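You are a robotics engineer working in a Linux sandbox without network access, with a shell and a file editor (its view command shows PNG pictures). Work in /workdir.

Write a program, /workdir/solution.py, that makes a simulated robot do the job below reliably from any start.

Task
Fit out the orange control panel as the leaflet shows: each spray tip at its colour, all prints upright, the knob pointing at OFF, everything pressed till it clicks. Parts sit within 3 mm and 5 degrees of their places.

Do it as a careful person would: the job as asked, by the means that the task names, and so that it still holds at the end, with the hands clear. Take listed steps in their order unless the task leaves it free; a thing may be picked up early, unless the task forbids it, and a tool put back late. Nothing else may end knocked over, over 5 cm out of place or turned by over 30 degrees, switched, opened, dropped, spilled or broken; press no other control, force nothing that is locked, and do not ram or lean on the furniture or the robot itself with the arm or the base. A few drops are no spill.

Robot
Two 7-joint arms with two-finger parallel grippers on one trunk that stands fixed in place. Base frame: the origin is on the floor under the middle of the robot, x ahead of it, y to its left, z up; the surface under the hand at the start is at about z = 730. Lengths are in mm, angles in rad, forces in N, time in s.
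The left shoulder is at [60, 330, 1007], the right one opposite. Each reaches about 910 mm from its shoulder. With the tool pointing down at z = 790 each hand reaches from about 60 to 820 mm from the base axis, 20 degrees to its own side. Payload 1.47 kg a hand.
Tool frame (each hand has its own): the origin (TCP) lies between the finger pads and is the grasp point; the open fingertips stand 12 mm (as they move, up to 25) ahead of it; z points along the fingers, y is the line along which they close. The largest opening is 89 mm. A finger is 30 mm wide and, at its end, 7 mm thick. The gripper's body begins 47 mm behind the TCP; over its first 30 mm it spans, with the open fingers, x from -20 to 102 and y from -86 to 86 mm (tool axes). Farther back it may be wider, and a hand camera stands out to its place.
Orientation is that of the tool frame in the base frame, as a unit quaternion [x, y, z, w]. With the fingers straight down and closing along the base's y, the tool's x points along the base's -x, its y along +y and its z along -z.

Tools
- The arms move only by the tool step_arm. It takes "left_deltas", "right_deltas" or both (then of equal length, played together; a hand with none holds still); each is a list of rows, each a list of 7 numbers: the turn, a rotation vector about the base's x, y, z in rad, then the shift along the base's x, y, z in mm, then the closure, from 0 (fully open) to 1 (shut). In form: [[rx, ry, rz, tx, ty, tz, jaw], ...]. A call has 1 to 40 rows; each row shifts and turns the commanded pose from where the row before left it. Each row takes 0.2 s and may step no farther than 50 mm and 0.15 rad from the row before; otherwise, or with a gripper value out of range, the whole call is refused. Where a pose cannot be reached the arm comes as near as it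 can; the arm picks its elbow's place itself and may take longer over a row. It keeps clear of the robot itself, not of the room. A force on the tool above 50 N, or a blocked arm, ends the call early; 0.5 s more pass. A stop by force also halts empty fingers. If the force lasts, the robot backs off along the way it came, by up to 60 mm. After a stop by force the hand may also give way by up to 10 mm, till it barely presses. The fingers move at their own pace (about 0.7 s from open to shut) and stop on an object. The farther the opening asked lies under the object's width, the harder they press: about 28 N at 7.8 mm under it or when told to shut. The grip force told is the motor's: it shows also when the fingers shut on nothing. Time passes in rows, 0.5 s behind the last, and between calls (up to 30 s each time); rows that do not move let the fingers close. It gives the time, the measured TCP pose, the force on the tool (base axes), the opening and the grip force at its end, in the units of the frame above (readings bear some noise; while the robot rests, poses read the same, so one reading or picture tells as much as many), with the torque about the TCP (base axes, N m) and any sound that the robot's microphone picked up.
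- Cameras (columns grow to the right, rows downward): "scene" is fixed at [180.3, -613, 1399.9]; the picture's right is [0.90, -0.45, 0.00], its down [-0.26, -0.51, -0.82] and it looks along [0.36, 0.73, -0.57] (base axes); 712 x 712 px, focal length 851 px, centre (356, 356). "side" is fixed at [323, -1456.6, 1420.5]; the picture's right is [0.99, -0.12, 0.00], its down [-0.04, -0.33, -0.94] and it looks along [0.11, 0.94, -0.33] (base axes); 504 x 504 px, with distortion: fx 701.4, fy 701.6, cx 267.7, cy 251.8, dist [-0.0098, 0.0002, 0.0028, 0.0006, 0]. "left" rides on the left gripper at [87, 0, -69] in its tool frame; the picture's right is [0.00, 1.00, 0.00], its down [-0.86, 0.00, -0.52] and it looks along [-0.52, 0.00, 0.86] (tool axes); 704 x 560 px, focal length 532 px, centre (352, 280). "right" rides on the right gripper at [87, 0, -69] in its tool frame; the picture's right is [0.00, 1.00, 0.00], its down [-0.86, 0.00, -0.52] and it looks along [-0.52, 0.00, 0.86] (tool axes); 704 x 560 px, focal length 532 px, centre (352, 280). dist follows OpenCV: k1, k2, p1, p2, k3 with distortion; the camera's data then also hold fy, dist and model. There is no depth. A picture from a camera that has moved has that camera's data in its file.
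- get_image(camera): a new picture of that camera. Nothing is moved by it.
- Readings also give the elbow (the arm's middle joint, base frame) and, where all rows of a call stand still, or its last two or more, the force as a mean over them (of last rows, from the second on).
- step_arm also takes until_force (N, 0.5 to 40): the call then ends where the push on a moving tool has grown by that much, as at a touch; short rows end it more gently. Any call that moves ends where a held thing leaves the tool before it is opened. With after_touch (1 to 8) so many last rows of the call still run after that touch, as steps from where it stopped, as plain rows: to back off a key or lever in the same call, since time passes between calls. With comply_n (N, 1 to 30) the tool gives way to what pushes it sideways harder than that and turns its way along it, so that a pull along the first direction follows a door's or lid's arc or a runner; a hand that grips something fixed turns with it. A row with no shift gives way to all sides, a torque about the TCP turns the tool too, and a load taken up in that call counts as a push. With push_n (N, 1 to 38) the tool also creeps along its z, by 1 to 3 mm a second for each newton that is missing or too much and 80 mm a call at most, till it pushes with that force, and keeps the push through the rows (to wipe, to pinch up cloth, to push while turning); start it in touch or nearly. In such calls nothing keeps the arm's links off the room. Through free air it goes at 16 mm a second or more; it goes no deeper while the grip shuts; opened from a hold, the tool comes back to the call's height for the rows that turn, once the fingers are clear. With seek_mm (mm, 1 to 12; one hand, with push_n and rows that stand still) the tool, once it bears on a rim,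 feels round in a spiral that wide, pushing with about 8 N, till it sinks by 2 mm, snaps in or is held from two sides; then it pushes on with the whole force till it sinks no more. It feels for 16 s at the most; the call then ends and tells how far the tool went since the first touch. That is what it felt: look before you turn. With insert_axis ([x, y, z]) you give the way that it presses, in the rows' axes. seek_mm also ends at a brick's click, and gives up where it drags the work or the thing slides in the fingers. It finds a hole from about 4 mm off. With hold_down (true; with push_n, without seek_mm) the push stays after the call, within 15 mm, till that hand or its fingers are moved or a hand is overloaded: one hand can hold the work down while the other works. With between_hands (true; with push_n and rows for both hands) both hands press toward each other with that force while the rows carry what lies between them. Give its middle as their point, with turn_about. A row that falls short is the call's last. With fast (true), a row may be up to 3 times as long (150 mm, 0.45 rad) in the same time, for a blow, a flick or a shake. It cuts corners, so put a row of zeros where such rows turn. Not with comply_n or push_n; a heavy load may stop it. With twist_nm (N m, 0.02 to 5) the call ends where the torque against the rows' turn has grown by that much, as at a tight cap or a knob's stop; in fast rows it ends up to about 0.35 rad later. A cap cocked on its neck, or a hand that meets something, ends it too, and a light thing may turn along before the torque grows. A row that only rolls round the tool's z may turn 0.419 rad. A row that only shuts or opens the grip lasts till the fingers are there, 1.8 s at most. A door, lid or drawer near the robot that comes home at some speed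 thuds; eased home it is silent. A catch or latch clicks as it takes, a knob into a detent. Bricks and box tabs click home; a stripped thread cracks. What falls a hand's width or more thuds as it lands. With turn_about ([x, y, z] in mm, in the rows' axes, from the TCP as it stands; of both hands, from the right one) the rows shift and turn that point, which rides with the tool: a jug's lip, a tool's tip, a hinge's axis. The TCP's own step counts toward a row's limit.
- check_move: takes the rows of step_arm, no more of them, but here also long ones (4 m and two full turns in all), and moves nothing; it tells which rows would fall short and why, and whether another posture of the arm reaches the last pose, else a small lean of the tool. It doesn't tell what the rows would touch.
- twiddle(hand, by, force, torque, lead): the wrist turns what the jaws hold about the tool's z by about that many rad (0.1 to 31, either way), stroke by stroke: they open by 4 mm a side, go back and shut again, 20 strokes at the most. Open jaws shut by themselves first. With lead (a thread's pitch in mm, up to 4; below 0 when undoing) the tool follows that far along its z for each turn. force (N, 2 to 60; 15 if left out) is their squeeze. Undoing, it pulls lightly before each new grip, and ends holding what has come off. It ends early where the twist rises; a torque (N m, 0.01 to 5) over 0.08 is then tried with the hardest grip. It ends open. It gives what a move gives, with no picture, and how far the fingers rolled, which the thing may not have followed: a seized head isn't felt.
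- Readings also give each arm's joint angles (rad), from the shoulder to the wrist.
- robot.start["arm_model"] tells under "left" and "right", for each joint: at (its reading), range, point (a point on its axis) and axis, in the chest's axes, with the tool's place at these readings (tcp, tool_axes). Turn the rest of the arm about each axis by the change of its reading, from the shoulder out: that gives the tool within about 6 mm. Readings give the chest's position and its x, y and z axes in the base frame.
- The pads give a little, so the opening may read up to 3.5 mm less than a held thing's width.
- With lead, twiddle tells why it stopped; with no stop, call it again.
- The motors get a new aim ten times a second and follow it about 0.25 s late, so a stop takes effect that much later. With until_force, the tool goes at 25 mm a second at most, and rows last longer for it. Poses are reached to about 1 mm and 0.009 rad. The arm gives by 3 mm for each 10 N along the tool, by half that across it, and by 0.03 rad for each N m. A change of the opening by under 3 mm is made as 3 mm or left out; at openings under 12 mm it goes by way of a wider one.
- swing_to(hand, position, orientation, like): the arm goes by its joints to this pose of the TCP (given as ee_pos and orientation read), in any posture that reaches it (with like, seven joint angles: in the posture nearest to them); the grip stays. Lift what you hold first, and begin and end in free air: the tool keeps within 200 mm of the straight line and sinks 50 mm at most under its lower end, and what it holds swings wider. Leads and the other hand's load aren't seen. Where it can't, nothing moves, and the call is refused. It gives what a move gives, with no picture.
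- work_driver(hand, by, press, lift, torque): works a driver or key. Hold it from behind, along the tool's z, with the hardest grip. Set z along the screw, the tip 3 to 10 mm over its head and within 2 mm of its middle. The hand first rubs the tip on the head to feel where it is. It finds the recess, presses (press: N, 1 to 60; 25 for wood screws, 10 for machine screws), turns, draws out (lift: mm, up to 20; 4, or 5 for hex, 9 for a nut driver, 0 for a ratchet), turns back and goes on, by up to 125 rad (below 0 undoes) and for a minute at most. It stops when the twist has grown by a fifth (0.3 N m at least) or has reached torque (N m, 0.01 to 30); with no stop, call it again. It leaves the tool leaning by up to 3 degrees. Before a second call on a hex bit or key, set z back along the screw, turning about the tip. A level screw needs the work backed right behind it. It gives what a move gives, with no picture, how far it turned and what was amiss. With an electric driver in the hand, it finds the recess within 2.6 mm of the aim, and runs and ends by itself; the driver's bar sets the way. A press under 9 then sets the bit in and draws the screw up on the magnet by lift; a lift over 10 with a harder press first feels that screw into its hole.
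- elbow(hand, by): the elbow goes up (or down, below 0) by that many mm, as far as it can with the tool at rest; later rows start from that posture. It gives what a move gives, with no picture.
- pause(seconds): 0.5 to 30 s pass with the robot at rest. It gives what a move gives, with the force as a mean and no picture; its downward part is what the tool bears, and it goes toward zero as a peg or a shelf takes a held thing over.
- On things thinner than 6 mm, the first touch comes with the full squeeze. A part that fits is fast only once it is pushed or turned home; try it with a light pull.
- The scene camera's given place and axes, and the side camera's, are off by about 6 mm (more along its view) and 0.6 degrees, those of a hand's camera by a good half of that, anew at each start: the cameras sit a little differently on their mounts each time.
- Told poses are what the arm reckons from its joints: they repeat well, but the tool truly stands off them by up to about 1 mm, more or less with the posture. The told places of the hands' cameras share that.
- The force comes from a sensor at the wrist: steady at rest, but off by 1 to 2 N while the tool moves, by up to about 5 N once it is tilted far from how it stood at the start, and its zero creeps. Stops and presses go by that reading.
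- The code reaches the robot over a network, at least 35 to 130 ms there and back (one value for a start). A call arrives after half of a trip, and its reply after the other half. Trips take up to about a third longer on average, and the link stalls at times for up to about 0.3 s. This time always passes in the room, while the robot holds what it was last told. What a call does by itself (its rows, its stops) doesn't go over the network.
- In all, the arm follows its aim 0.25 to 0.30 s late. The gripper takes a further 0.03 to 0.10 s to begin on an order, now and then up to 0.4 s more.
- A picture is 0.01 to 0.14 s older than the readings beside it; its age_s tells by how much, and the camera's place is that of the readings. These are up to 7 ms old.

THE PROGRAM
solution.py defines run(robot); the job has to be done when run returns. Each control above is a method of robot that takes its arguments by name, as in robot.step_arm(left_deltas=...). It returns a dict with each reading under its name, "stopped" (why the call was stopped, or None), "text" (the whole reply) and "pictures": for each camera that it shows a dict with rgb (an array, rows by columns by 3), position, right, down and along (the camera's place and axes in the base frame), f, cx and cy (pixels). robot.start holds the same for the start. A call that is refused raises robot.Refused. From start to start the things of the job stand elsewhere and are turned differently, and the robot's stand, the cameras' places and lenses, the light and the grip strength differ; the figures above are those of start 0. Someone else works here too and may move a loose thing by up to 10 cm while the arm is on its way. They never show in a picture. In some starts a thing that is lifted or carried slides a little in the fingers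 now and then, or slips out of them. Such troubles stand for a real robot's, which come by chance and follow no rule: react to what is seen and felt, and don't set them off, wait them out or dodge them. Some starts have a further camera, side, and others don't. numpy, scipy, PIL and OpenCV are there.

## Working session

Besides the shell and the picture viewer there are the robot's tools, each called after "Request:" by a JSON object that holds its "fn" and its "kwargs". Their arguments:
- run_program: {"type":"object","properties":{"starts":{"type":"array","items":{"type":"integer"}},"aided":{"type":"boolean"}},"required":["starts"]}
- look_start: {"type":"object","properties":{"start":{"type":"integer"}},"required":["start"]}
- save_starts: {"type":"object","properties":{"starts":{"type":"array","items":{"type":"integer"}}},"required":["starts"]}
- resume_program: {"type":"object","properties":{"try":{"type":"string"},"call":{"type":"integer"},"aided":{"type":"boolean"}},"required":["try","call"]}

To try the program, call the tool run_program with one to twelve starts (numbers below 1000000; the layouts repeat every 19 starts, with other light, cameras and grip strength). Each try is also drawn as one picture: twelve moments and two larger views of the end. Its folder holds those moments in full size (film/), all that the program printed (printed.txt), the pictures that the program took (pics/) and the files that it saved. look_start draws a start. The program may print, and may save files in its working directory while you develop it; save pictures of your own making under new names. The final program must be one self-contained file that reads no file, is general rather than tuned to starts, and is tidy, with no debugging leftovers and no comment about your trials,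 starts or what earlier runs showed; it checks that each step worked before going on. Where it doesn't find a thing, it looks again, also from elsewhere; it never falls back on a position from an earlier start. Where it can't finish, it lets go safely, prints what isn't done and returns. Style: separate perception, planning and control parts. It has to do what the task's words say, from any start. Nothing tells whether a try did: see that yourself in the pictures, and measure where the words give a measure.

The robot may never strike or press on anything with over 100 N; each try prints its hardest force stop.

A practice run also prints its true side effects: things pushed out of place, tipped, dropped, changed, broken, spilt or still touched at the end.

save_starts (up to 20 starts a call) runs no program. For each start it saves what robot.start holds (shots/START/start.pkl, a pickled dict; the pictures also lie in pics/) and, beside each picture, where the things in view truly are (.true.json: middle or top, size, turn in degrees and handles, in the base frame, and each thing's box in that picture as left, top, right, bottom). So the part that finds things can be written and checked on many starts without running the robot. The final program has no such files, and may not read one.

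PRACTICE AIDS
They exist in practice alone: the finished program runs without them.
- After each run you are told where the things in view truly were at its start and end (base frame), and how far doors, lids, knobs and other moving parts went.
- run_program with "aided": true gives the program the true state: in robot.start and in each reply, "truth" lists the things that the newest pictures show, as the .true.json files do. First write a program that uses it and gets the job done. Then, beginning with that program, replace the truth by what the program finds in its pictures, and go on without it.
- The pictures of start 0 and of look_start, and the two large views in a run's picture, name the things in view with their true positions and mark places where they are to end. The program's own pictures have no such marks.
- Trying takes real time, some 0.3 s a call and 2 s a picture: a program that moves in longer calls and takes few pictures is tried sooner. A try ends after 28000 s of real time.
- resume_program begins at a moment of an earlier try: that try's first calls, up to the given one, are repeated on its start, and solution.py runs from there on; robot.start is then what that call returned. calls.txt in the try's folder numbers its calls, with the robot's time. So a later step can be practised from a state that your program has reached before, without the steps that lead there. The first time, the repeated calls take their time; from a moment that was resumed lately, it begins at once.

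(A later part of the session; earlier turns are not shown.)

Request:
{"fn": "run_program", "kwargs": {"starts": [19,20,21,22,23,30,31,32,33,34,35,36]}}

```text
start 19: the program did not end by itself; ended at 94 s after 59 calls; force stops 0; side effects: none; picture: runs/028_start19/film.png
truly, at the start (base frame, mm): control panel middle [620.0, 115.0, 753.0], turned -90.0 degrees; grommet middle [398.0, -16.0, 737.0], turned 142.0 degrees; red spray tip middle [629.0, -85.0, 750.0], turned -90.0 degrees; grommet middle [402.0, 286.0, 737.0], turned -139.0 degrees; yellow spray tip middle [430.0, -126.0, 741.0], turned 36.0 degrees; grommet middle [723.0, 89.0, 737.0], turned -174.0 degrees; green spray tip middle [726.0, -155.0, 741.0], turned -180.0 degrees; grommet middle [402.0, 151.0, 737.0], turned 76.0 degrees; white spray tip middle [528.0, -122.0, 741.0], turned -113.0 degrees; grommet middle [329.0, 312.0, 737.0], turned 113.0 degrees; black spray tip middle [567.0, -153.0, 741.0], turned 63.0 degrees; pressure gauge middle [474.0, 122.0, 743.0], turned 89.0 degrees; hour meter middle [472.0, 13.0, 742.0], turned 162.0 degrees; blue indicator middle [538.0, 411.0, 741.0], turned 89.0 degrees; rocker unit middle [493.0, 299.0, 744.0], turned 122.0 degrees; soap knob middle [486.0, 201.0, 739.0], turned -45.0 degrees
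truly, at the end (base frame, mm): control panel middle [620.0, 115.0, 753.0], turned -90.0 degrees; grommet middle [398.0, -16.0, 737.0], turned 142.0 degrees; red spray tip middle [629.0, -85.0, 750.0], turned -90.0 degrees; grommet middle [402.0, 286.0, 737.0], turned -139.0 degrees; yellow spray tip middle [430.0, -126.0, 741.0], turned 36.0 degrees; grommet middle [723.0, 89.0, 737.0], turned -174.0 degrees; green spray tip middle [726.0, -155.0, 741.0], turned -180.0 degrees; grommet middle [402.0, 151.0, 737.0], turned 76.0 degrees; white spray tip middle [528.0, -122.0, 741.0], turned -113.0 degrees; grommet middle [329.0, 312.0, 737.0], turned 113.0 degrees; black spray tip middle [567.0, -153.0, 741.0], turned 63.0 degrees; pressure gauge middle [474.0, 122.0, 743.0], turned 89.0 degrees; hour meter middle [472.0, 13.0, 742.0], turned 162.0 degrees; blue indicator middle [538.0, 411.0, 741.0], turned 89.0 degrees; rocker unit middle [493.0, 299.0, 744.0], turned 122.0 degrees; soap knob middle [486.0, 201.0, 739.0], turned -45.0 degrees

start 20: the program ran to its end; ended at 1525 s after 939 calls; force stops 0; side effects: none; picture: runs/028_start20/film.png
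truly, at the start (base frame, mm): control panel middle [601.0, 176.0, 753.0], turned -97.0 degrees; grommet middle [631.0, 401.0, 737.0], turned -16.0 degrees; red spray tip middle [629.0, -35.0, 750.0], turned -90.0 degrees; grommet middle [802.0, 393.0, 737.0], turned 55.0 degrees; yellow spray tip middle [315.0, 46.0, 741.0], turned -83.0 degrees; grommet middle [457.0, 457.0, 737.0], turned -33.0 degrees; green spray tip middle [673.0, -35.0, 750.0], turned -90.0 degrees; grommet middle [422.0, 402.0, 737.0], turned -82.0 degrees; white spray tip middle [408.0, -35.0, 741.0], turned -135.0 degrees; grommet middle [694.0, 443.0, 737.0], turned -144.0 degrees; black spray tip middle [521.0, 1.0, 741.0], turned 173.0 degrees; pressure gauge middle [450.0, 151.0, 743.0], turned 135.0 degrees; hour meter middle [443.0, 320.0, 742.0], turned 140.0 degrees; blue indicator middle [627.0, 447.0, 741.0], turned 179.0 degrees; rocker unit middle [577.0, 408.0, 744.0], turned -52.0 degrees; soap knob middle [405.0, 241.0, 739.0], turned -117.0 degrees
truly, at the end (base frame, mm): control panel middle [601.0, 171.0, 753.0], turned -96.0 degrees; grommet middle [646.0, 218.0, 765.0], turned -167.0 degrees; red spray tip middle [651.0, 270.0, 772.0], turned -80.0 degrees; grommet middle [630.0, 63.0, 765.0], turned -42.0 degrees; yellow spray tip middle [646.0, 218.0, 772.0], turned 175.0 degrees; grommet middle [635.0, 115.0, 765.0], turned -58.0 degrees; green spray tip middle [641.0, 166.0, 772.0], turned -9.0 degrees; grommet middle [651.0, 270.0, 765.0], turned 138.0 degrees; white spray tip middle [635.0, 115.0, 772.0], turned -111.0 degrees; grommet middle [641.0, 166.0, 765.0], turned 74.0 degrees; black spray tip middle [630.0, 63.0, 772.0], turned -92.0 degrees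; pressure gauge middle [578.0, 276.0, 762.0], turned -96.0 degrees; hour meter middle [571.0, 210.0, 761.0], turned -96.0 degrees; blue indicator middle [565.0, 158.0, 766.0], turned -75.0 degrees; rocker unit middle [561.0, 116.0, 763.0], turned -96.0 degrees; soap knob middle [556.0, 65.0, 774.0], turned -96.0 degrees
The panel is fitted out.

start 21: the program ran to its end; ended at 1718 s after 962 calls; force stops 0; side effects: none; picture: runs/028_start21/film.png
truly, at the start (base frame, mm): control panel middle [682.0, 100.0, 753.0], turned 84.0 degrees; grommet middle [705.0, 376.0, 737.0], turned -121.0 degrees; red spray tip middle [741.0, -131.0, 741.0], turned -146.0 degrees; grommet middle [328.0, 234.0, 737.0], turned 133.0 degrees; yellow spray tip middle [486.0, -27.0, 741.0], turned -179.0 degrees; grommet middle [792.0, 430.0, 737.0], turned 32.0 degrees; green spray tip middle [814.0, -126.0, 741.0], turned 29.0 degrees; grommet middle [523.0, 366.0, 737.0], turned 118.0 degrees; white spray tip middle [591.0, -85.0, 750.0], turned -90.0 degrees; grommet middle [588.0, 311.0, 737.0], turned 14.0 degrees; black spray tip middle [635.0, -85.0, 750.0], turned -90.0 degrees; pressure gauge middle [540.0, 118.0, 743.0], turned -103.0 degrees; hour meter middle [423.0, -47.0, 742.0], turned 8.0 degrees; blue indicator middle [547.0, 218.0, 741.0], turned 170.0 degrees; rocker unit middle [449.0, 165.0, 744.0], turned -64.0 degrees; soap knob middle [487.0, 35.0, 739.0], turned 18.0 degrees
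truly, at the end (base frame, mm): control panel middle [688.0, 108.0, 753.0], turned 82.0 degrees; grommet middle [655.0, 165.0, 765.0], turned -39.0 degrees; red spray tip middle [634.0, 10.0, 772.0], turned -57.0 degrees; grommet middle [641.0, 62.0, 765.0], turned -117.0 degrees; yellow spray tip middle [641.0, 62.0, 772.0], turned -84.0 degrees; grommet middle [662.0, 217.0, 765.0], turned -20.0 degrees; green spray tip middle [648.0, 113.0, 772.0], turned 172.0 degrees; grommet middle [648.0, 113.0, 765.0], turned -142.0 degrees; white spray tip middle [655.0, 165.0, 772.0], turned -159.0 degrees; grommet middle [634.0, 10.0, 765.0], turned 48.0 degrees; black spray tip middle [662.0, 217.0, 772.0], turned 22.0 degrees; pressure gauge middle [708.0, 3.0, 762.0], turned 81.0 degrees; hour meter middle [717.0, 68.0, 761.0], turned 82.0 degrees; blue indicator middle [724.0, 119.0, 766.0], turned -140.0 degrees; rocker unit middle [729.0, 161.0, 763.0], turned 82.0 degrees; soap knob middle [736.0, 213.0, 774.0], turned 83.0 degrees
The panel is fitted out.

start 22: the program ran to its end; ended at 1697 s after 974 calls; force stops 0; side effects: none; picture: runs/028_start22/film.png
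truly, at the start (base frame, mm): control panel middle [615.0, 102.0, 753.0], turned -88.0 degrees; grommet middle [727.0, 199.0, 737.0], turned 136.0 degrees; red spray tip middle [629.0, -85.0, 750.0], turned -90.0 degrees; grommet middle [384.0, -23.0, 737.0], turned 97.0 degrees; yellow spray tip middle [324.0, 59.0, 741.0], turned -132.0 degrees; grommet middle [729.0, 21.0, 737.0], turned -124.0 degrees; green spray tip middle [750.0, -119.0, 741.0], turned 69.0 degrees; grommet middle [533.0, 409.0, 737.0], turned 50.0 degrees; white spray tip middle [541.0, -85.0, 750.0], turned -90.0 degrees; grommet middle [495.0, 80.0, 737.0], turned -60.0 degrees; black spray tip middle [487.0, -124.0, 741.0], turned 111.0 degrees; pressure gauge middle [469.0, 17.0, 743.0], turned 7.0 degrees; hour meter middle [483.0, 249.0, 742.0], turned -27.0 degrees; blue indicator middle [384.0, 316.0, 741.0], turned -136.0 degrees; rocker unit middle [595.0, 305.0, 744.0], turned -87.0 degrees; soap knob middle [480.0, 183.0, 739.0], turned 97.0 degrees
truly, at the end (base frame, mm): control panel middle [623.0, 102.0, 753.0], turned -86.0 degrees; grommet middle [663.0, 104.0, 765.0], turned -38.0 degrees; red spray tip middle [656.0, 208.0, 772.0], turned -117.0 degrees; grommet middle [656.0, 208.0, 765.0], turned -49.0 degrees; yellow spray tip middle [660.0, 156.0, 772.0], turned -177.0 degrees; grommet middle [666.0, 52.0, 765.0], turned 87.0 degrees; green spray tip middle [663.0, 104.0, 772.0], turned -177.0 degrees; grommet middle [670.0, 0.0, 765.0], turned -153.0 degrees; white spray tip middle [666.0, 52.0, 772.0], turned -71.0 degrees; grommet middle [660.0, 156.0, 765.0], turned -142.0 degrees; black spray tip middle [670.0, 0.0, 772.0], turned -87.0 degrees; pressure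 gauge middle [583.0, 201.0, 762.0], turned -86.0 degrees; hour meter middle [587.0, 135.0, 761.0], turned -86.0 degrees; blue indicator middle [590.0, 83.0, 766.0], turned 118.0 degrees; rocker unit middle [593.0, 41.0, 763.0], turned -86.0 degrees; soap knob middle [596.0, -10.0, 774.0], turned -86.0 degrees
The panel is fitted out.

start 23: the program ran to its end; ended at 1585 s after 965 calls; force stops 0; side effects: none; picture: runs/028_start23/film.png
truly, at the start (base frame, mm): control panel middle [670.0, 165.0, 753.0], turned -90.0 degrees; grommet middle [363.0, 358.0, 737.0], turned 42.0 degrees; red spray tip middle [679.0, -35.0, 750.0], turned -90.0 degrees; grommet middle [469.0, 127.0, 737.0], turned 46.0 degrees; yellow spray tip middle [547.0, 28.0, 741.0], turned 90.0 degrees; grommet middle [695.0, 394.0, 737.0], turned 38.0 degrees; green spray tip middle [771.0, 122.0, 741.0], turned 165.0 degrees; grommet middle [779.0, 289.0, 737.0], turned -113.0 degrees; white spray tip middle [491.0, -117.0, 741.0], turned 171.0 degrees; grommet middle [605.0, 442.0, 737.0], turned 129.0 degrees; black spray tip middle [635.0, -35.0, 750.0], turned -90.0 degrees; pressure gauge middle [446.0, 278.0, 743.0], turned -86.0 degrees; hour meter middle [535.0, 114.0, 742.0], turned -46.0 degrees; blue indicator middle [518.0, 304.0, 741.0], turned 113.0 degrees; rocker unit middle [781.0, 229.0, 744.0], turned 143.0 degrees; soap knob middle [437.0, 54.0, 739.0], turned 46.0 degrees
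truly, at the end (base frame, mm): control panel middle [670.0, 165.0, 753.0], turned -92.0 degrees; grommet middle [710.0, 164.0, 765.0], turned -17.0 degrees; red spray tip middle [714.0, 268.0, 772.0], turned 162.0 degrees; grommet middle [714.0, 268.0, 765.0], turned -46.0 degrees; yellow spray tip middle [712.0, 216.0, 772.0], turned -166.0 degrees; grommet middle [712.0, 216.0, 765.0], turned -114.0 degrees; green spray tip middle [710.0, 164.0, 772.0], turned -169.0 degrees; grommet middle [708.0, 112.0, 765.0], turned 156.0 degrees; white spray tip middle [708.0, 112.0, 772.0], turned 179.0 degrees; grommet middle [706.0, 60.0, 765.0], turned -52.0 degrees; black spray tip middle [706.0, 60.0, 772.0], turned 175.0 degrees; pressure gauge middle [640.0, 269.0, 762.0], turned -93.0 degrees; hour meter middle [637.0, 203.0, 761.0], turned -92.0 degrees; blue indicator middle [635.0, 151.0, 766.0], turned -171.0 degrees; rocker unit middle [633.0, 109.0, 763.0], turned -92.0 degrees; soap knob middle [631.0, 57.0, 774.0], turned -93.0 degrees
The panel is fitted out.

start 30: the program ran to its end; ended at 2060 s after 1188 calls; force stops 0; side effects: none; picture: runs/028_start30/film.png
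truly, at the start (base frame, mm): control panel middle [626.0, 132.0, 753.0], turned -93.0 degrees; grommet middle [457.0, 296.0, 737.0], turned 156.0 degrees; red spray tip middle [629.0, -85.0, 750.0], turned -90.0 degrees; grommet middle [742.0, 120.0, 737.0], turned -168.0 degrees; yellow spray tip middle [436.0, -145.0, 741.0], turned 24.0 degrees; grommet middle [386.0, 132.0, 737.0], turned 72.0 degrees; green spray tip middle [744.0, -127.0, 741.0], turned 133.0 degrees; grommet middle [346.0, 185.0, 737.0], turned -124.0 degrees; white spray tip middle [467.0, -10.0, 741.0], turned -172.0 degrees; grommet middle [671.0, 333.0, 737.0], turned -125.0 degrees; black spray tip middle [582.0, -54.0, 741.0], turned -23.0 degrees; pressure gauge middle [446.0, 58.0, 743.0], turned -66.0 degrees; hour meter middle [373.0, -3.0, 742.0], turned -86.0 degrees; blue indicator middle [550.0, 322.0, 741.0], turned 171.0 degrees; rocker unit middle [745.0, 42.0, 744.0], turned -112.0 degrees; soap knob middle [459.0, 143.0, 739.0], turned 99.0 degrees
truly, at the end (base frame, mm): control panel middle [631.0, 131.0, 753.0], turned -94.0 degrees; grommet middle [671.0, 128.0, 765.0], turned -117.0 degrees; red spray tip middle [678.0, 232.0, 772.0], turned -139.0 degrees; grommet middle [664.0, 25.0, 765.0], turned 66.0 degrees; yellow spray tip middle [674.0, 180.0, 772.0], turned -93.0 degrees; grommet middle [678.0, 232.0, 765.0], turned -142.0 degrees; green spray tip middle [671.0, 128.0, 772.0], turned 164.0 degrees; grommet middle [674.0, 180.0, 765.0], turned -95.0 degrees; white spray tip middle [667.0, 77.0, 772.0], turned -105.0 degrees; grommet middle [667.0, 77.0, 765.0], turned 82.0 degrees; black spray tip middle [664.0, 25.0, 772.0], turned -120.0 degrees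; pressure gauge middle [604.0, 235.0, 762.0], turned -94.0 degrees; hour meter middle [599.0, 169.0, 761.0], turned -94.0 degrees; blue indicator middle [596.0, 117.0, 766.0], turned 37.0 degrees; rocker unit middle [593.0, 75.0, 763.0], turned -93.0 degrees; soap knob middle [590.0, 24.0, 774.0], turned -94.0 degrees
Setback: the fingers missed the black tip.
The panel is fitted out.

start 31: the program ran to its end; ended at 1730 s after 1063 calls; force stops 0; side effects: none; picture: runs/028_start31/film.png
truly, at the start (base frame, mm): control panel middle [636.0, 191.0, 753.0], turned -89.0 degrees; grommet middle [706.0, 492.0, 737.0], turned 127.0 degrees; red spray tip middle [679.0, -35.0, 750.0], turned -90.0 degrees; grommet middle [468.0, 152.0, 737.0], turned -115.0 degrees; yellow spray tip middle [556.0, 2.0, 741.0], turned 74.0 degrees; grommet middle [693.0, 408.0, 737.0], turned -82.0 degrees; green spray tip middle [764.0, -37.0, 742.0], turned -4.0 degrees; grommet middle [784.0, 266.0, 737.0], turned -112.0 degrees; white spray tip middle [591.0, -35.0, 750.0], turned -90.0 degrees; grommet middle [527.0, 284.0, 737.0], turned 17.0 degrees; black spray tip middle [607.0, -89.0, 741.0], turned -47.0 degrees; pressure gauge middle [445.0, -46.0, 743.0], turned 38.0 degrees; hour meter middle [440.0, 64.0, 742.0], turned 131.0 degrees; blue indicator middle [746.0, 363.0, 741.0], turned -45.0 degrees; rocker unit middle [631.0, 439.0, 744.0], turned 76.0 degrees; soap knob middle [510.0, 86.0, 739.0], turned -160.0 degrees
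truly, at the end (base frame, mm): control panel middle [646.0, 186.0, 753.0], turned -91.0 degrees; grommet middle [684.0, 82.0, 765.0], turned -84.0 degrees; red spray tip middle [687.0, 290.0, 772.0], turned -135.0 degrees; grommet middle [687.0, 290.0, 765.0], turned 65.0 degrees; yellow spray tip middle [686.0, 238.0, 772.0], turned 79.0 degrees; grommet middle [686.0, 186.0, 765.0], turned -98.0 degrees; green spray tip middle [686.0, 186.0, 772.0], turned 67.0 degrees; grommet middle [685.0, 134.0, 765.0], turned 143.0 degrees; white spray tip middle [685.0, 134.0, 772.0], turned -17.0 degrees; grommet middle [686.0, 238.0, 765.0], turned 35.0 degrees; black spray tip middle [684.0, 82.0, 772.0], turned -113.0 degrees; pressure gauge middle [613.0, 289.0, 762.0], turned -91.0 degrees; hour meter middle [612.0, 223.0, 761.0], turned -91.0 degrees; blue indicator middle [611.0, 171.0, 766.0], turned -94.0 degrees; rocker unit middle [611.0, 129.0, 763.0], turned -91.0 degrees; soap knob middle [610.0, 77.0, 774.0], turned -92.0 degrees
Setback: the yellow tip slipped out of the fingers.
The panel is fitted out.

start 32: the program ran to its end; ended at 1656 s after 979 calls; force stops 1, the hardest at 50 N; side effects: none; picture: runs/028_start32/film.png
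truly, at the start (base frame, mm): control panel middle [612.0, 186.0, 753.0], turned -88.0 degrees; grommet middle [307.0, 305.0, 737.0], turned -43.0 degrees; red spray tip middle [636.0, -73.0, 741.0], turned -67.0 degrees; grommet middle [586.0, 390.0, 737.0], turned 50.0 degrees; yellow spray tip middle [333.0, 55.0, 741.0], turned 60.0 degrees; grommet middle [744.0, 131.0, 737.0], turned 132.0 degrees; green spray tip middle [745.0, -105.0, 741.0], turned 0.0 degrees; grommet middle [725.0, 234.0, 737.0], turned -117.0 degrees; white spray tip middle [478.0, -120.0, 741.0], turned -127.0 degrees; grommet middle [488.0, 332.0, 737.0], turned -168.0 degrees; black spray tip middle [566.0, -94.0, 741.0], turned -58.0 degrees; pressure gauge middle [367.0, 130.0, 743.0], turned 27.0 degrees; hour meter middle [494.0, 18.0, 742.0], turned 12.0 degrees; blue indicator middle [434.0, 92.0, 741.0], turned -55.0 degrees; rocker unit middle [741.0, 76.0, 744.0], turned -175.0 degrees; soap knob middle [495.0, 180.0, 739.0], turned 6.0 degrees
truly, at the end (base frame, mm): control panel middle [616.0, 188.0, 753.0], turned -88.0 degrees; grommet middle [660.0, 85.0, 765.0], turned 96.0 degrees; red spray tip middle [652.0, 293.0, 772.0], turned 140.0 degrees; grommet middle [656.0, 189.0, 765.0], turned -80.0 degrees; yellow spray tip middle [654.0, 241.0, 772.0], turned 63.0 degrees; grommet middle [658.0, 137.0, 765.0], turned 18.0 degrees; green spray tip middle [656.0, 189.0, 772.0], turned -168.0 degrees; grommet middle [654.0, 241.0, 765.0], turned 67.0 degrees; white spray tip middle [658.0, 137.0, 772.0], turned 78.0 degrees; grommet middle [652.0, 293.0, 765.0], turned -106.0 degrees; black spray tip middle [660.0, 85.0, 772.0], turned -102.0 degrees; pressure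 gauge middle [578.0, 289.0, 762.0], turned -88.0 degrees; hour meter middle [581.0, 223.0, 761.0], turned -88.0 degrees; blue indicator middle [583.0, 171.0, 766.0], turned 5.0 degrees; rocker unit middle [584.0, 129.0, 763.0], turned -88.0 degrees; soap knob middle [586.0, 77.0, 774.0], turned -88.0 degrees
The panel is fitted out.

start 33: the program did not end by itself; ended at 89 s after 58 calls; force stops 0; side effects: none; picture: runs/028_start33/film.png
truly, at the start (base frame, mm): control panel middle [628.0, 115.0, 753.0], turned -89.0 degrees; grommet middle [542.0, 341.0, 737.0], turned 3.0 degrees; red spray tip middle [692.0, -122.0, 741.0], turned -31.0 degrees; grommet middle [699.0, 428.0, 737.0], turned -142.0 degrees; yellow spray tip middle [497.0, -85.0, 750.0], turned -90.0 degrees; grommet middle [565.0, 398.0, 737.0], turned -168.0 degrees; green spray tip middle [742.0, -34.0, 741.0], turned 147.0 degrees; grommet middle [425.0, 316.0, 737.0], turned 21.0 degrees; white spray tip middle [466.0, -156.0, 741.0], turned 176.0 degrees; grommet middle [658.0, 319.0, 737.0], turned -180.0 degrees; black spray tip middle [585.0, -85.0, 750.0], turned -90.0 degrees; pressure gauge middle [439.0, 110.0, 743.0], turned -153.0 degrees; hour meter middle [308.0, -17.0, 742.0], turned -122.0 degrees; blue indicator middle [407.0, 229.0, 741.0], turned 90.0 degrees; rocker unit middle [737.0, 133.0, 744.0], turned 119.0 degrees; soap knob middle [488.0, -5.0, 739.0], turned -27.0 degrees
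truly, at the end (base frame, mm): control panel middle [628.0, 115.0, 753.0], turned -89.0 degrees; grommet middle [542.0, 341.0, 737.0], turned 3.0 degrees; red spray tip middle [692.0, -122.0, 741.0], turned -31.0 degrees; grommet middle [699.0, 428.0, 737.0], turned -142.0 degrees; yellow spray tip middle [497.0, -85.0, 750.0], turned -90.0 degrees; grommet middle [565.0, 398.0, 737.0], turned -168.0 degrees; green spray tip middle [742.0, -34.0, 741.0], turned 147.0 degrees; grommet middle [425.0, 316.0, 737.0], turned 21.0 degrees; white spray tip middle [466.0, -156.0, 741.0], turned 176.0 degrees; grommet middle [658.0, 319.0, 737.0], turned -180.0 degrees; black spray tip middle [585.0, -85.0, 750.0], turned -90.0 degrees; pressure gauge middle [439.0, 110.0, 743.0], turned -153.0 degrees; hour meter middle [308.0, -17.0, 742.0], turned -122.0 degrees; blue indicator middle [407.0, 229.0, 741.0], turned 90.0 degrees; rocker unit middle [737.0, 133.0, 744.0], turned 119.0 degrees; soap knob middle [488.0, -5.0, 739.0], turned -27.0 degrees

start 34: the program did not end by itself; ended at 115 s after 67 calls; force stops 0; side effects: none; picture: runs/028_start34/film.png
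truly, at the start (base frame, mm): control panel middle [652.0, 144.0, 753.0], turned -88.0 degrees; grommet middle [458.0, -26.0, 737.0], turned -104.0 degrees; red spray tip middle [654.0, -120.0, 741.0], turned 27.0 degrees; grommet middle [397.0, 398.0, 737.0], turned -7.0 degrees; yellow spray tip middle [497.0, -204.0, 741.0], turned -68.0 degrees; grommet middle [485.0, 258.0, 737.0], turned 98.0 degrees; green spray tip middle [722.0, -39.0, 741.0], turned -120.0 degrees; grommet middle [648.0, 338.0, 737.0], turned -70.0 degrees; white spray tip middle [541.0, -85.0, 750.0], turned -90.0 degrees; grommet middle [407.0, 303.0, 737.0], turned 128.0 degrees; black spray tip middle [593.0, -54.0, 741.0], turned 173.0 degrees; pressure gauge middle [447.0, 123.0, 743.0], turned 166.0 degrees; hour meter middle [408.0, 46.0, 742.0], turned 153.0 degrees; blue indicator middle [586.0, 419.0, 741.0], turned -136.0 degrees; rocker unit middle [519.0, 320.0, 744.0], turned -133.0 degrees; soap knob middle [510.0, 26.0, 739.0], turned -90.0 degrees
truly, at the end (base frame, mm): control panel middle [652.0, 144.0, 753.0], turned -88.0 degrees; grommet middle [458.0, -26.0, 737.0], turned -104.0 degrees; red spray tip middle [654.0, -120.0, 741.0], turned 27.0 degrees; grommet middle [397.0, 398.0, 737.0], turned -7.0 degrees; yellow spray tip middle [497.0, -204.0, 741.0], turned -68.0 degrees; grommet middle [485.0, 258.0, 737.0], turned 98.0 degrees; green spray tip middle [722.0, -39.0, 741.0], turned -120.0 degrees; grommet middle [648.0, 338.0, 737.0], turned -70.0 degrees; white spray tip middle [541.0, -85.0, 750.0], turned -90.0 degrees; grommet middle [407.0, 303.0, 737.0], turned 128.0 degrees; black spray tip middle [593.0, -54.0, 741.0], turned 173.0 degrees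; pressure gauge middle [447.0, 123.0, 743.0], turned 166.0 degrees; hour meter middle [408.0, 46.0, 742.0], turned 153.0 degrees; blue indicator middle [586.0, 419.0, 741.0], turned -136.0 degrees; rocker unit middle [519.0, 320.0, 744.0], turned -133.0 degrees; soap knob middle [510.0, 26.0, 739.0], turned -90.0 degrees

start 35: the program did not end by itself; ended at 106 s after 65 calls; force stops 0; side effects: none; picture: runs/028_start35/film.png
truly, at the start (base frame, mm): control panel middle [668.0, 108.0, 753.0], turned -82.0 degrees; grommet middle [522.0, 391.0, 737.0], turned 63.0 degrees; red spray tip middle [629.0, -85.0, 750.0], turned -90.0 degrees; grommet middle [490.0, 119.0, 737.0], turned -122.0 degrees; yellow spray tip middle [497.0, -85.0, 750.0], turned -90.0 degrees; grommet middle [654.0, 355.0, 737.0], turned -127.0 degrees; green spray tip middle [673.0, -85.0, 750.0], turned -90.0 degrees; grommet middle [539.0, 311.0, 737.0], turned 142.0 degrees; white spray tip middle [541.0, -85.0, 750.0], turned -90.0 degrees; grommet middle [716.0, 305.0, 737.0], turned 144.0 degrees; black spray tip middle [585.0, -85.0, 750.0], turned -90.0 degrees; pressure gauge middle [410.0, 125.0, 743.0], turned 51.0 degrees; hour meter middle [715.0, -142.0, 742.0], turned 123.0 degrees; blue indicator middle [595.0, 343.0, 741.0], turned 50.0 degrees; rocker unit middle [344.0, 20.0, 744.0], turned -6.0 degrees; soap knob middle [474.0, 332.0, 739.0], turned -137.0 degrees
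truly, at the end (base frame, mm): control panel middle [668.0, 108.0, 753.0], turned -82.0 degrees; grommet middle [522.0, 391.0, 737.0], turned 63.0 degrees; red spray tip middle [629.0, -85.0, 750.0], turned -90.0 degrees; grommet middle [490.0, 119.0, 737.0], turned -122.0 degrees; yellow spray tip middle [497.0, -85.0, 750.0], turned -90.0 degrees; grommet middle [654.0, 355.0, 737.0], turned -127.0 degrees; green spray tip middle [673.0, -85.0, 750.0], turned -90.0 degrees; grommet middle [539.0, 311.0, 737.0], turned 142.0 degrees; white spray tip middle [541.0, -85.0, 750.0], turned -90.0 degrees; grommet middle [716.0, 305.0, 737.0], turned 144.0 degrees; black spray tip middle [585.0, -85.0, 750.0], turned -90.0 degrees; pressure gauge middle [410.0, 125.0, 743.0], turned 51.0 degrees; hour meter middle [715.0, -142.0, 742.0], turned 123.0 degrees; blue indicator middle [595.0, 343.0, 741.0], turned 50.0 degrees; rocker unit middle [344.0, 20.0, 744.0], turned -6.0 degrees; soap knob middle [474.0, 332.0, 739.0], turned -137.0 degrees

start 36: the program did not end by itself; ended at 118 s after 66 calls; force stops 0; side effects: none; picture: runs/028_start36/film.png
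truly, at the start (base frame, mm): control panel middle [624.0, 155.0, 753.0], turned -91.0 degrees; grommet middle [672.0, 478.0, 737.0], turned -24.0 degrees; red spray tip middle [630.0, -77.0, 741.0], turned -97.0 degrees; grommet middle [294.0, 309.0, 737.0], turned -94.0 degrees; yellow spray tip middle [351.0, 14.0, 741.0], turned 96.0 degrees; grommet middle [612.0, 376.0, 737.0], turned -30.0 degrees; green spray tip middle [691.0, -99.0, 741.0], turned -51.0 degrees; grommet middle [676.0, 423.0, 737.0], turned -137.0 degrees; white spray tip middle [541.0, -35.0, 750.0], turned -90.0 degrees; grommet middle [711.0, 368.0, 737.0], turned -120.0 degrees; black spray tip middle [585.0, -35.0, 750.0], turned -90.0 degrees; pressure gauge middle [418.0, 73.0, 743.0], turned 35.0 degrees; hour meter middle [369.0, 206.0, 742.0], turned -62.0 degrees; blue indicator middle [494.0, 359.0, 741.0], turned -169.0 degrees; rocker unit middle [418.0, 284.0, 744.0], turned 148.0 degrees; soap knob middle [496.0, 75.0, 739.0], turned 25.0 degrees
truly, at the end (base frame, mm): control panel middle [624.0, 155.0, 753.0], turned -91.0 degrees; grommet middle [672.0, 478.0, 737.0], turned -24.0 degrees; red spray tip middle [630.0, -77.0, 741.0], turned -97.0 degrees; grommet middle [294.0, 309.0, 737.0], turned -94.0 degrees; yellow spray tip middle [351.0, 14.0, 741.0], turned 96.0 degrees; grommet middle [612.0, 376.0, 737.0], turned -30.0 degrees; green spray tip middle [691.0, -99.0, 741.0], turned -51.0 degrees; grommet middle [676.0, 423.0, 737.0], turned -137.0 degrees; white spray tip middle [541.0, -35.0, 750.0], turned -90.0 degrees; grommet middle [711.0, 368.0, 737.0], turned -120.0 degrees; black spray tip middle [585.0, -35.0, 750.0], turned -90.0 degrees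; pressure gauge middle [418.0, 73.0, 743.0], turned 35.0 degrees; hour meter middle [369.0, 206.0, 742.0], turned -62.0 degrees; blue indicator middle [494.0, 359.0, 741.0], turned -169.0 degrees; rocker unit middle [418.0, 284.0, 744.0], turned 148.0 degrees; soap knob middle [496.0, 75.0, 739.0], turned 25.0 degrees
```

```bash
cd /workdir; for s in 19 33 34 35 36; do echo "== $s"; ls runs/028_start$s | head -20 | tr '\n' ' '; cat runs/028_start$s/printed.txt | tail -5; tail -3 runs/028_start$s/notes.txt; tail -2 runs/028_start$s/calls.txt | cut -c1-200; done; free -m; dmesg 2>/dev/null | tail; ls -la --time-style=full-iso runs/028_start*/notes.txt runs/028_start*/film.png; cat /sys/fs/cgroup/memory.events /sys/fs/cgroup/memory.max /sys/fs/cgroup/memory.peak 2>/dev/null
```

```text
== 19
calls.txt film film.png notes.txt pics printed.txt solution.py views.pkl 42 slab 0.87 [622.9 113.9 760.2] -89.98
58 93.9 s step_arm
59 94.0 s get_image
== 33
calls.txt film film.png notes.txt pics printed.txt solution.py views.pkl 41 slab 0.82 [629.3 113.7 761.6] -89.18
57 88.4 s step_arm
58 88.5 s get_image
== 34
calls.txt film film.png notes.txt pics printed.txt solution.py views.pkl 67 fits [(0.87, 1207), (0.88, 1163)]
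67 fits [(0.87, 1207), (0.88, 1163)]
67 rack 0.40 [585.3 -84.4 745.5] -179.95
66 115.1 s step_arm
67 115.2 s get_image
== 35
calls.txt film film.png notes.txt pics printed.txt solution.py views.pkl 65 fits [(0.86, 1193), (0.87, 1151)]
65 fits [(0.86, 1193), (0.87, 1151)]
65 rack 0.45 [586.3 -85.2 745.5] -0.16
64 106.3 s step_arm
65 106.4 s get_image
== 36
calls.txt film film.png notes.txt pics printed.txt solution.py views.pkl 41 slab 0.86 [623.2 157.1 764.3] -90.81
58 fits [(0.86, 1205), (0.89, 927), (0.87, 950), (0.86, 1126), (0.87, 1148)]
58 fits [(0.86, 1205), (0.89, 927), (0.87, 950), (0.86, 1126), (0.87, 1148)]
65 118.0 s step_arm
66 118.2 s get_image
               total        used        free      shared  buff/cache   available
Mem:            3984         337        3516          13         360        3646
Swap:              0           0           0
-rw-r--r-- 1 agent agent 1097091 1970-01-01 00:00:00.000000000 +0000 runs/028_start19/film.png
-rw-r--r-- 1 agent agent      40 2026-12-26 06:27:12.956488249 +0000 runs/028_start19/notes.txt
-rw-r--r-- 1 agent agent 1161976 1970-01-01 00:00:00.000000000 +0000 runs/028_start20/film.png
-rw-r--r-- 1 agent agent   16821 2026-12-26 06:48:08.632534143 +0000 runs/028_start20/notes.txt
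-rw-r--r-- 1 agent agent 1156133 1970-01-01 00:00:00.000000000 +0000 runs/028_start21/film.png
-rw-r--r-- 1 agent agent   16353 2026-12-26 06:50:21.976535188 +0000 runs/028_start21/notes.txt
-rw-r--r-- 1 agent agent 1212582 1970-01-01 00:00:00.000000000 +0000 runs/028_start22/film.png
-rw-r--r-- 1 agent agent   16592 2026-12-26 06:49:39.453369922 +0000 runs/028_start22/notes.txt
-rw-r--r-- 1 agent agent 1142816 1970-01-01 00:00:00.000000000 +0000 runs/028_start23/film.png
-rw-r--r-- 1 agent agent   16879 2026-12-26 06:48:48.344535594 +0000 runs/028_start23/notes.txt
-rw-r--r-- 1 agent agent 1129715 1970-01-01 00:00:00.000000000 +0000 runs/028_start30/film.png
-rw-r--r-- 1 agent agent   17948 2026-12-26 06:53:19.853768475 +0000 runs/028_start30/notes.txt
-rw-r--r-- 1 agent agent 1059091 1970-01-01 00:00:00.000000000 +0000 runs/028_start31/film.png
-rw-r--r-- 1 agent agent   17096 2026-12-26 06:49:53.507162425 +0000 runs/028_start31/notes.txt
-rw-r--r-- 1 agent agent 1164898 1970-01-01 00:00:00.000000000 +0000 runs/028_start32/film.png
-rw-r--r-- 1 agent agent   17213 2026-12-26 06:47:53.052640784 +0000 runs/028_start32/notes.txt
-rw-r--r-- 1 agent agent 1125187 1970-01-01 00:00:00.000000000 +0000 runs/028_start33/film.png
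-rw-r--r-- 1 agent agent      40 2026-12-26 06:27:01.780487841 +0000 runs/028_start33/notes.txt
-rw-r--r-- 1 agent agent 1141076 1970-01-01 00:00:00.000000000 +0000 runs/028_start34/film.png
-rw-r--r-- 1 agent agent     309 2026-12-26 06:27:58.880489928 +0000 runs/028_start34/notes.txt
-rw-r--r-- 1 agent agent 1198304 1970-01-01 00:00:00.000000000 +0000 runs/028_start35/film.png
-rw-r--r-- 1 agent agent     305 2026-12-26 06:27:52.884489708 +0000 runs/028_start35/notes.txt
-rw-r--r-- 1 agent agent 1082367 1970-01-01 00:00:00.000000000 +0000 runs/028_start36/film.png
-rw-r--r-- 1 agent agent     194 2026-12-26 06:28:37.980491357 +0000 runs/028_start36/notes.txt
```

```bash
cd /workdir && cat dev/lib.py && cat src/10_geometry.py | head -40 && cat src/32_calib.py src/33_mosaic.py && grep -n "class Clutter" -A48 src/*.py | cut -d- -f3- | head -80
```

```text
import pickle,sys,glob,time,os,json
_src=''.join(open(f).read() for f in sorted(glob.glob('/workdir/src/*.py')))
exec(compile(_src,'ALL','exec'))
open('/workdir/tmp/ALL.py','w').write(_src)
np.set_printoptions(precision=2,suppress=True,linewidth=170)
def middle_of(x): return x.middle
def rundir(s):
    return sorted(d for d in glob.glob(f'/workdir/runs/0*_start{s}') if os.path.exists(d+'/log.pkl') and int(d.split('/')[-1][:3])>=8)[0]
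def loadlog(s): return pickle.load(open(rundir(s)+'/log.pkl','rb'))
def told(pic):
    return frame(Rotation.from_matrix(np.array([pic['right'],pic['down'],pic['along']]).T).as_matrix(),pic['position'])
def tr(D,name): return [t for t in D['truth'] if name in t['name']]
def kind_of(t):
    for k in KINDS:
        if all(w in t['name'] for w in k.name.split()) and t['name']!='control panel': return k
def mounts(): return pickle.load(open('/workdir/tmp/mounts.pkl','rb'))
def loadviews(s,tags=('survey',),calibrated=True):
    D=loadlog(s); cams={h:Camera() for h in ('left','right')}
    if calibrated:
        C=mounts()
        for h in cams: cams[h].mount=C[s,h][0]
    V=[View(l['pic'],l['pose'],l['opening'],cams[l['hand']]) for l in D['log'] if l['tag'] in tags]
    for c in cams.values(): learn_tint(c,[v for v in V if v.camera is c])
    return D,V,cams
def show(m): return np.ascontiguousarray(m[::-1,::-1])
KN={k.name:k for k in KINDS}
def loadbench(s):
    f=f'/workdir/tmp/bench{s}.pkl'
    P,R,wall,leaf,S=pickle.load(open(f'/workdir/tmp/scene{s}.pkl','rb'))
    TR=pickle.load(open('/workdir/tmp/truth.pkl','rb'))
    b=Bench(Room(wall,leaf),P,R)
    for n,p in TR[s][1:]:
        c=[Sighting(KN[n],q,sc) for m,q,sc in S if m==n and np.linalg.norm(middle_of(Sighting(KN[n],q,0))-middle_of(Sighting(KN[n],p,0)))<7]
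        x=c[0] if c else Sighting(KN[n],p,0)
        if KN[n].has_print: x.pose=p
        b.loose.append(x)
    b.clutter=Clutter.__new__(Clutter)
    if not os.path.exists(f):
        D,V,cams=loadviews(s,('survey','panel'))
        pickle.dump(np.float16(Clutter(V,b.things(),(b.room.distance(MAP_POINTS)>8)&(MAP_POINTS[...,0]>250)).gaps),open(f,'wb'))
    b.clutter.gaps=np.float32(pickle.load(open(f,'rb')))
    st=pickle.load(open(f'/workdir/shots/{s}/start.pkl','rb'))
    arms={h:ArmPlanner(Kinematics(st['arm_model'][h],np.array(st['chest position'],float)),b.room) for h in ('left','right')}
    for a,o in (('left','right'),('right','left')): arms[a].parked_arm=arms[o].outline(arms[o].rest_posture)
    return b,arms
def pitch_of(g):
    z=g.pose[:3,2]
    if g.is_rough: return 'E%d_%d'%(round(np.degrees(np.arccos(abs(g.pose[2,1]).clip(0,1)))),g.width)
    return int(round(np.degrees(np.arctan2(g.pose[2,0],-g.pose[2,2]))))
def runviews(run):
    d=glob.glob(f'/workdir/runs/{run}*')[0]; out={}
    files={int(os.path.basename(f).split('_')[0]):f for f in glob.glob(d+'/pics/*.png') if not os.path.basename(f).startswith('000')}
    f=open(d+'/views.pkl','rb'); recs=[]
    while True:
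        try: recs.append(pickle.load(f))
        except EOFError: break
    loads={}
    for (c,h,tool,op,mount,tint,*ld),k in zip(recs,sorted(files)):
        out[c]=(files[k],tool,op,Camera(mount,tint)); loads[c]=Load(KN[ld[0][0]],*ld[0][1:]) if ld and ld[0] else None
    def get(c):
        f,tool,op,cam=out[c]; j=json.load(open(f[:-4]+'.json')); j['rgb']=cv2.imread(f)[:,:,::-1].copy()
        return View(j,tool,op,cam)
    get.calls=sorted(out); get.dir=d; get.loads=loads
    return get
def state(run,c):
    d=glob.glob(f'/workdir/runs/{run}*')[0]
    cs=sorted(int(os.path.basename(f)[5:-4]) for f in glob.glob(d+'/state*.pkl')); return pickle.load(open(d+'/state%d.pkl'%max(x for x in cs if x<=c),'rb'))
def crop(v,things=(),centre=None,r=110,out=440,gamma=.6,label=''):
    c=v.project(np.asarray(centre if centre is not None else things[0][1][:3,3],float)); k=out/(2*r)
    M=np.array([[k,0,out/2-k*(c[0]-.5)-.5],[0,k,out/2-k*(c[1]-.5)-.5]])
    im=cv2.warpAffine((255*(v.rgb/255).clip(0,1)**gamma).astype(np.uint8)[...,::-1].copy(),M,(out,out),flags=cv2.INTER_CUBIC)
    for sh,p in things:
        for u in v.edges_of(sh,p)[1]: cv2.circle(im,tuple(np.int32((u-c)*k+out/2)),0,(0,255,0),-1)
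    cv2.putText(im,str(label),(5,18),0,.55,(255,255,0),1)
    return im
def sheet(tiles,n=4,f='/workdir/tmp/m1.jpg'):
    tiles=list(tiles)
    while len(tiles)%n: tiles.append(0*tiles[0])
    cv2.imwrite(f,np.vstack([np.hstack(tiles[i:i+n]) for i in range(0,len(tiles),n)]),[1,90])

def benchat(run,c):
    S=state(run,c); d=glob.glob(f'/workdir/runs/{run}*')[0]; b=Bench(Room(S['wall'],S['leaf']),S['panel'],S['rack'])
    b.loose=[Sighting(KN[n],p,s) for n,p,s in S['loose']]; b.steps=leaflet_steps([n.split()[0] for n,_,_ in S['seats'][-5:]])
    for s,(n,f,h) in zip(b.seats,S['seats']): s.filled,s.home=f,h
    def cl(f):
        x=Clutter.__new__(Clutter); g=np.load(f'{d}/{f}')['g']; x.gaps=np.float32(g)/4-1 if g.dtype==np.uint8 else np.float32(g); x.gaps[x.gaps>62]=101; return x
    b.clutter=cl(S.get('clutter','clutter.npz')); b.first_clutter=cl(S.get('first') or S.get('clutter','clutter.npz'))
    st=pickle.load(open('/workdir/shots/%d/start.pkl'%(int(d.split('start')[-1])%19),'rb'))
    arms={h:ArmPlanner(Kinematics(st['arm_model'][h],np.array(st['chest position'],float)),b.room) for h in ('left','right')}
    for a,o in (('left','right'),('right','left')): arms[a].parked_arm=arms[o].outline(arms[o].rest_posture)
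    return b,arms
def dots(im,v,shape,pose,cc,r,col=(0,255,0)):
    out=im.shape[0]
    for u in v.edges_of(shape,pose)[1]: cv2.circle(im,tuple(np.int32((u-cc)*out/(2*r)+out/2)),1,col,-1)
def inhand(get,c,r=130,out=480,pose=None):
    v=get(c); L=get.loads[c]; k=L.kind
    if pose is None: pose=sight_in_hand(L,v)[0]
    p=v.tool@pose; im=crop(v,[],p[:3,3],r=r,out=out,label=c); sh=Squashed(k.shape,(v.opening+.3)/k.shape.head.width[0]) if k.is_soft else k.shape
    dots(im,v,sh,p,v.project(p[:3,3]),r); return im
"""Fit out the orange control panel in the leaflet's order.

Sections: geometry, the things of the job, perception, planning, control, the job.
Lengths are in mm, angles in rad, forces in N. Poses are 4 x 4 matrices.
"""
import copy
import itertools
from collections import Counter, defaultdict
from dataclasses import dataclass, field, replace
from functools import cache, cached_property

import cv2
import numpy as np
from scipy import ndimage
from scipy.optimize import least_squares, linear_sum_assignment
from scipy.spatial.transform import Rotation

# =============================================================================
# Geometry
# =============================================================================

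UP = np.array([0.0, 0.0, 1.0])


def unit(v):
    v = np.asarray(v, float)
    return v / np.maximum(np.linalg.norm(v, axis=-1, keepdims=True), 1e-9)


def wrap(angle):
    return (angle + np.pi) % (2 * np.pi) - np.pi


def frame(rotation=np.eye(3), position=(0, 0, 0)):
    pose = np.eye(4)
    pose[:3, :3] = rotation
    pose[:3, 3] = position
    return pose




def calibrate_mount(sightings, panel):
    """The camera's true place on its hand, from fits of the panel in views with different turns.

    A sighting is (view, fit). Returns the mount and the panel's pose.
    """
    spreads = np.array([2.5, 2.5, 6, 0.007, 0.007, 0.007, 5, 5, 0.6, 1e-4, 1e-4, 0.03])
    level = frame(turn(z=heading(panel))[:3, :3], (*panel[:2, 3], TABLE_Z + PANEL_HEIGHT))
    seen = []
    for view, fit in sightings:
        lever = np.eye(6)
        lever[:3, 3:] = np.cross(np.eye(3), fit.pose[:3, 3] - view.tool[:3, 3]).T
        scatter = np.linalg.inv(fit.information / 2 + 1e-6 * np.eye(6))
        scatter += lever @ np.diag([0.3 ** 2] * 3 + [0.001 ** 2] * 3) @ lever.T
        seen.append((view.tool, inverse(view.pose) @ fit.pose, np.linalg.cholesky(np.linalg.inv(scatter)).T))

    def unpack(x):
        return CAMERA_MOUNT @ nudged(np.eye(4), (x * spreads)[:6]), nudged(level, (x * spreads)[6:])

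    def misses(x):
        mount, pose = unpack(x)
        return np.concatenate([x] + [weight @ twist_between(pose, tool @ mount @ local) for tool, local, weight in seen])

    return unpack(least_squares(misses, np.zeros(12), loss="soft_l1", f_scale=2.0).x)


def learn_tint(camera, views):
    """Most of what the views show of the bench is bare grey table."""
    points = MAP_POINTS[::3, ::3].reshape(-1, 3)
    points = points[(points[:, 0] < 720) & (points[:, 1] < 450)]
    tones = []
    for view in views:
        pixels = view.project(points)
        tones.append(tones_of(sample(view.rgb, pixels[None])[0, view.shows(pixels)]))
    tints = np.vstack(tones)[:, 1:]
    tint = np.median(tints[np.abs(tints).max(1) < 0.35], 0)
    camera.tint[1:] = np.median(tints[np.linalg.norm(tints - tint, axis=1) < 0.08], 0)


MAP_STEP = 2.0
MAP_X, MAP_Y = np.arange(220, 920, MAP_STEP), np.arange(-440, 680, MAP_STEP)
MAP_POINTS = np.stack(np.meshgrid(MAP_X, MAP_Y, [TABLE_Z], indexing="ij"), -1)[:, :, 0]


def top_view(views, layer, height=0.0):
    """A map of the bench at a height, averaged from each view's layer; steep views count most."""
    points = MAP_POINTS + (0, 0, height)
    total, weights = 0.0, 1e-6
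    for view in views:
        pixels = view.project(points)
        weight = view.shows(pixels) * unit(view.pose[:3, 3] - points)[..., 2] ** 6
        total = total + (sample(np.float32(layer(view)), pixels).T * weight.T).T
        weights = weights + weight
    return (total.T / weights.T).T


def colour_layer(name):
    return lambda view: view.colours[COLOURS.index(name)] / 255
src/35_prints.py:53:class Clutter:
    """Whatever else stands on the bench: the space through which no view shows the bare table."""

    LAYERS = np.arange(2.0, 100.0, 4.0)
    TALLEST = 70.0

    def __init__(self, views, known, open_table):
        bare, other = (np.zeros((len(self.LAYERS), *open_table.shape), np.uint8) for _ in range(2))
        for view in views:
            pixels = view.project(MAP_POINTS)
            seen = view.without(known, margin=6).shows(pixels) & open_table
            table, tape = (sample(view.colours[COLOURS.index(name)], pixels) > 100 for name in ("table", "yellow"))
            is_bare = (table & (np.abs(sample(view.lightness, pixels)) < 0.22)) | ndimage.binary_dilation(tape)
            is_bare = ndimage.binary_opening(is_bare | ~seen, iterations=2, border_value=1)
            eye = view.pose[:3, 3]
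            for layer, height in enumerate(self.LAYERS[self.LAYERS < self.TALLEST]):
                shrink = 1 - height / (eye[2] - TABLE_Z)
                warp = np.c_[shrink * np.eye(2), (1 - shrink) * (eye - MAP_POINTS[0, 0])[1::-1] / MAP_STEP]
                for votes, where in ((bare, seen & is_bare), (other, seen & ~is_bare)):
                    votes[layer] += cv2.warpAffine(np.uint8(where), warp, where.shape[::-1], flags=cv2.INTER_NEAREST)
        filled = np.logical_and.accumulate(other > 4 * bare, 0)
        filled &= ndimage.binary_opening(filled[3], np.ones((3, 3)))
        filled |= ndimage.binary_closing(filled, np.ones((1, 9, 9)))
        filled[0, 0, 0] = True
        self.gaps = np.float32(ndimage.distance_transform_edt(~filled, (4.0, MAP_STEP, MAP_STEP))) - 1

    def distance(self, points):
        cells = (points - MAP_POINTS[0, 0] - (0, 0, self.LAYERS[0])) / (MAP_STEP, MAP_STEP, 4.0)
        return ndimage.map_coordinates(self.gaps, np.moveaxis(cells, -1, 0)[[2, 0, 1]], order=1, mode="nearest")
```

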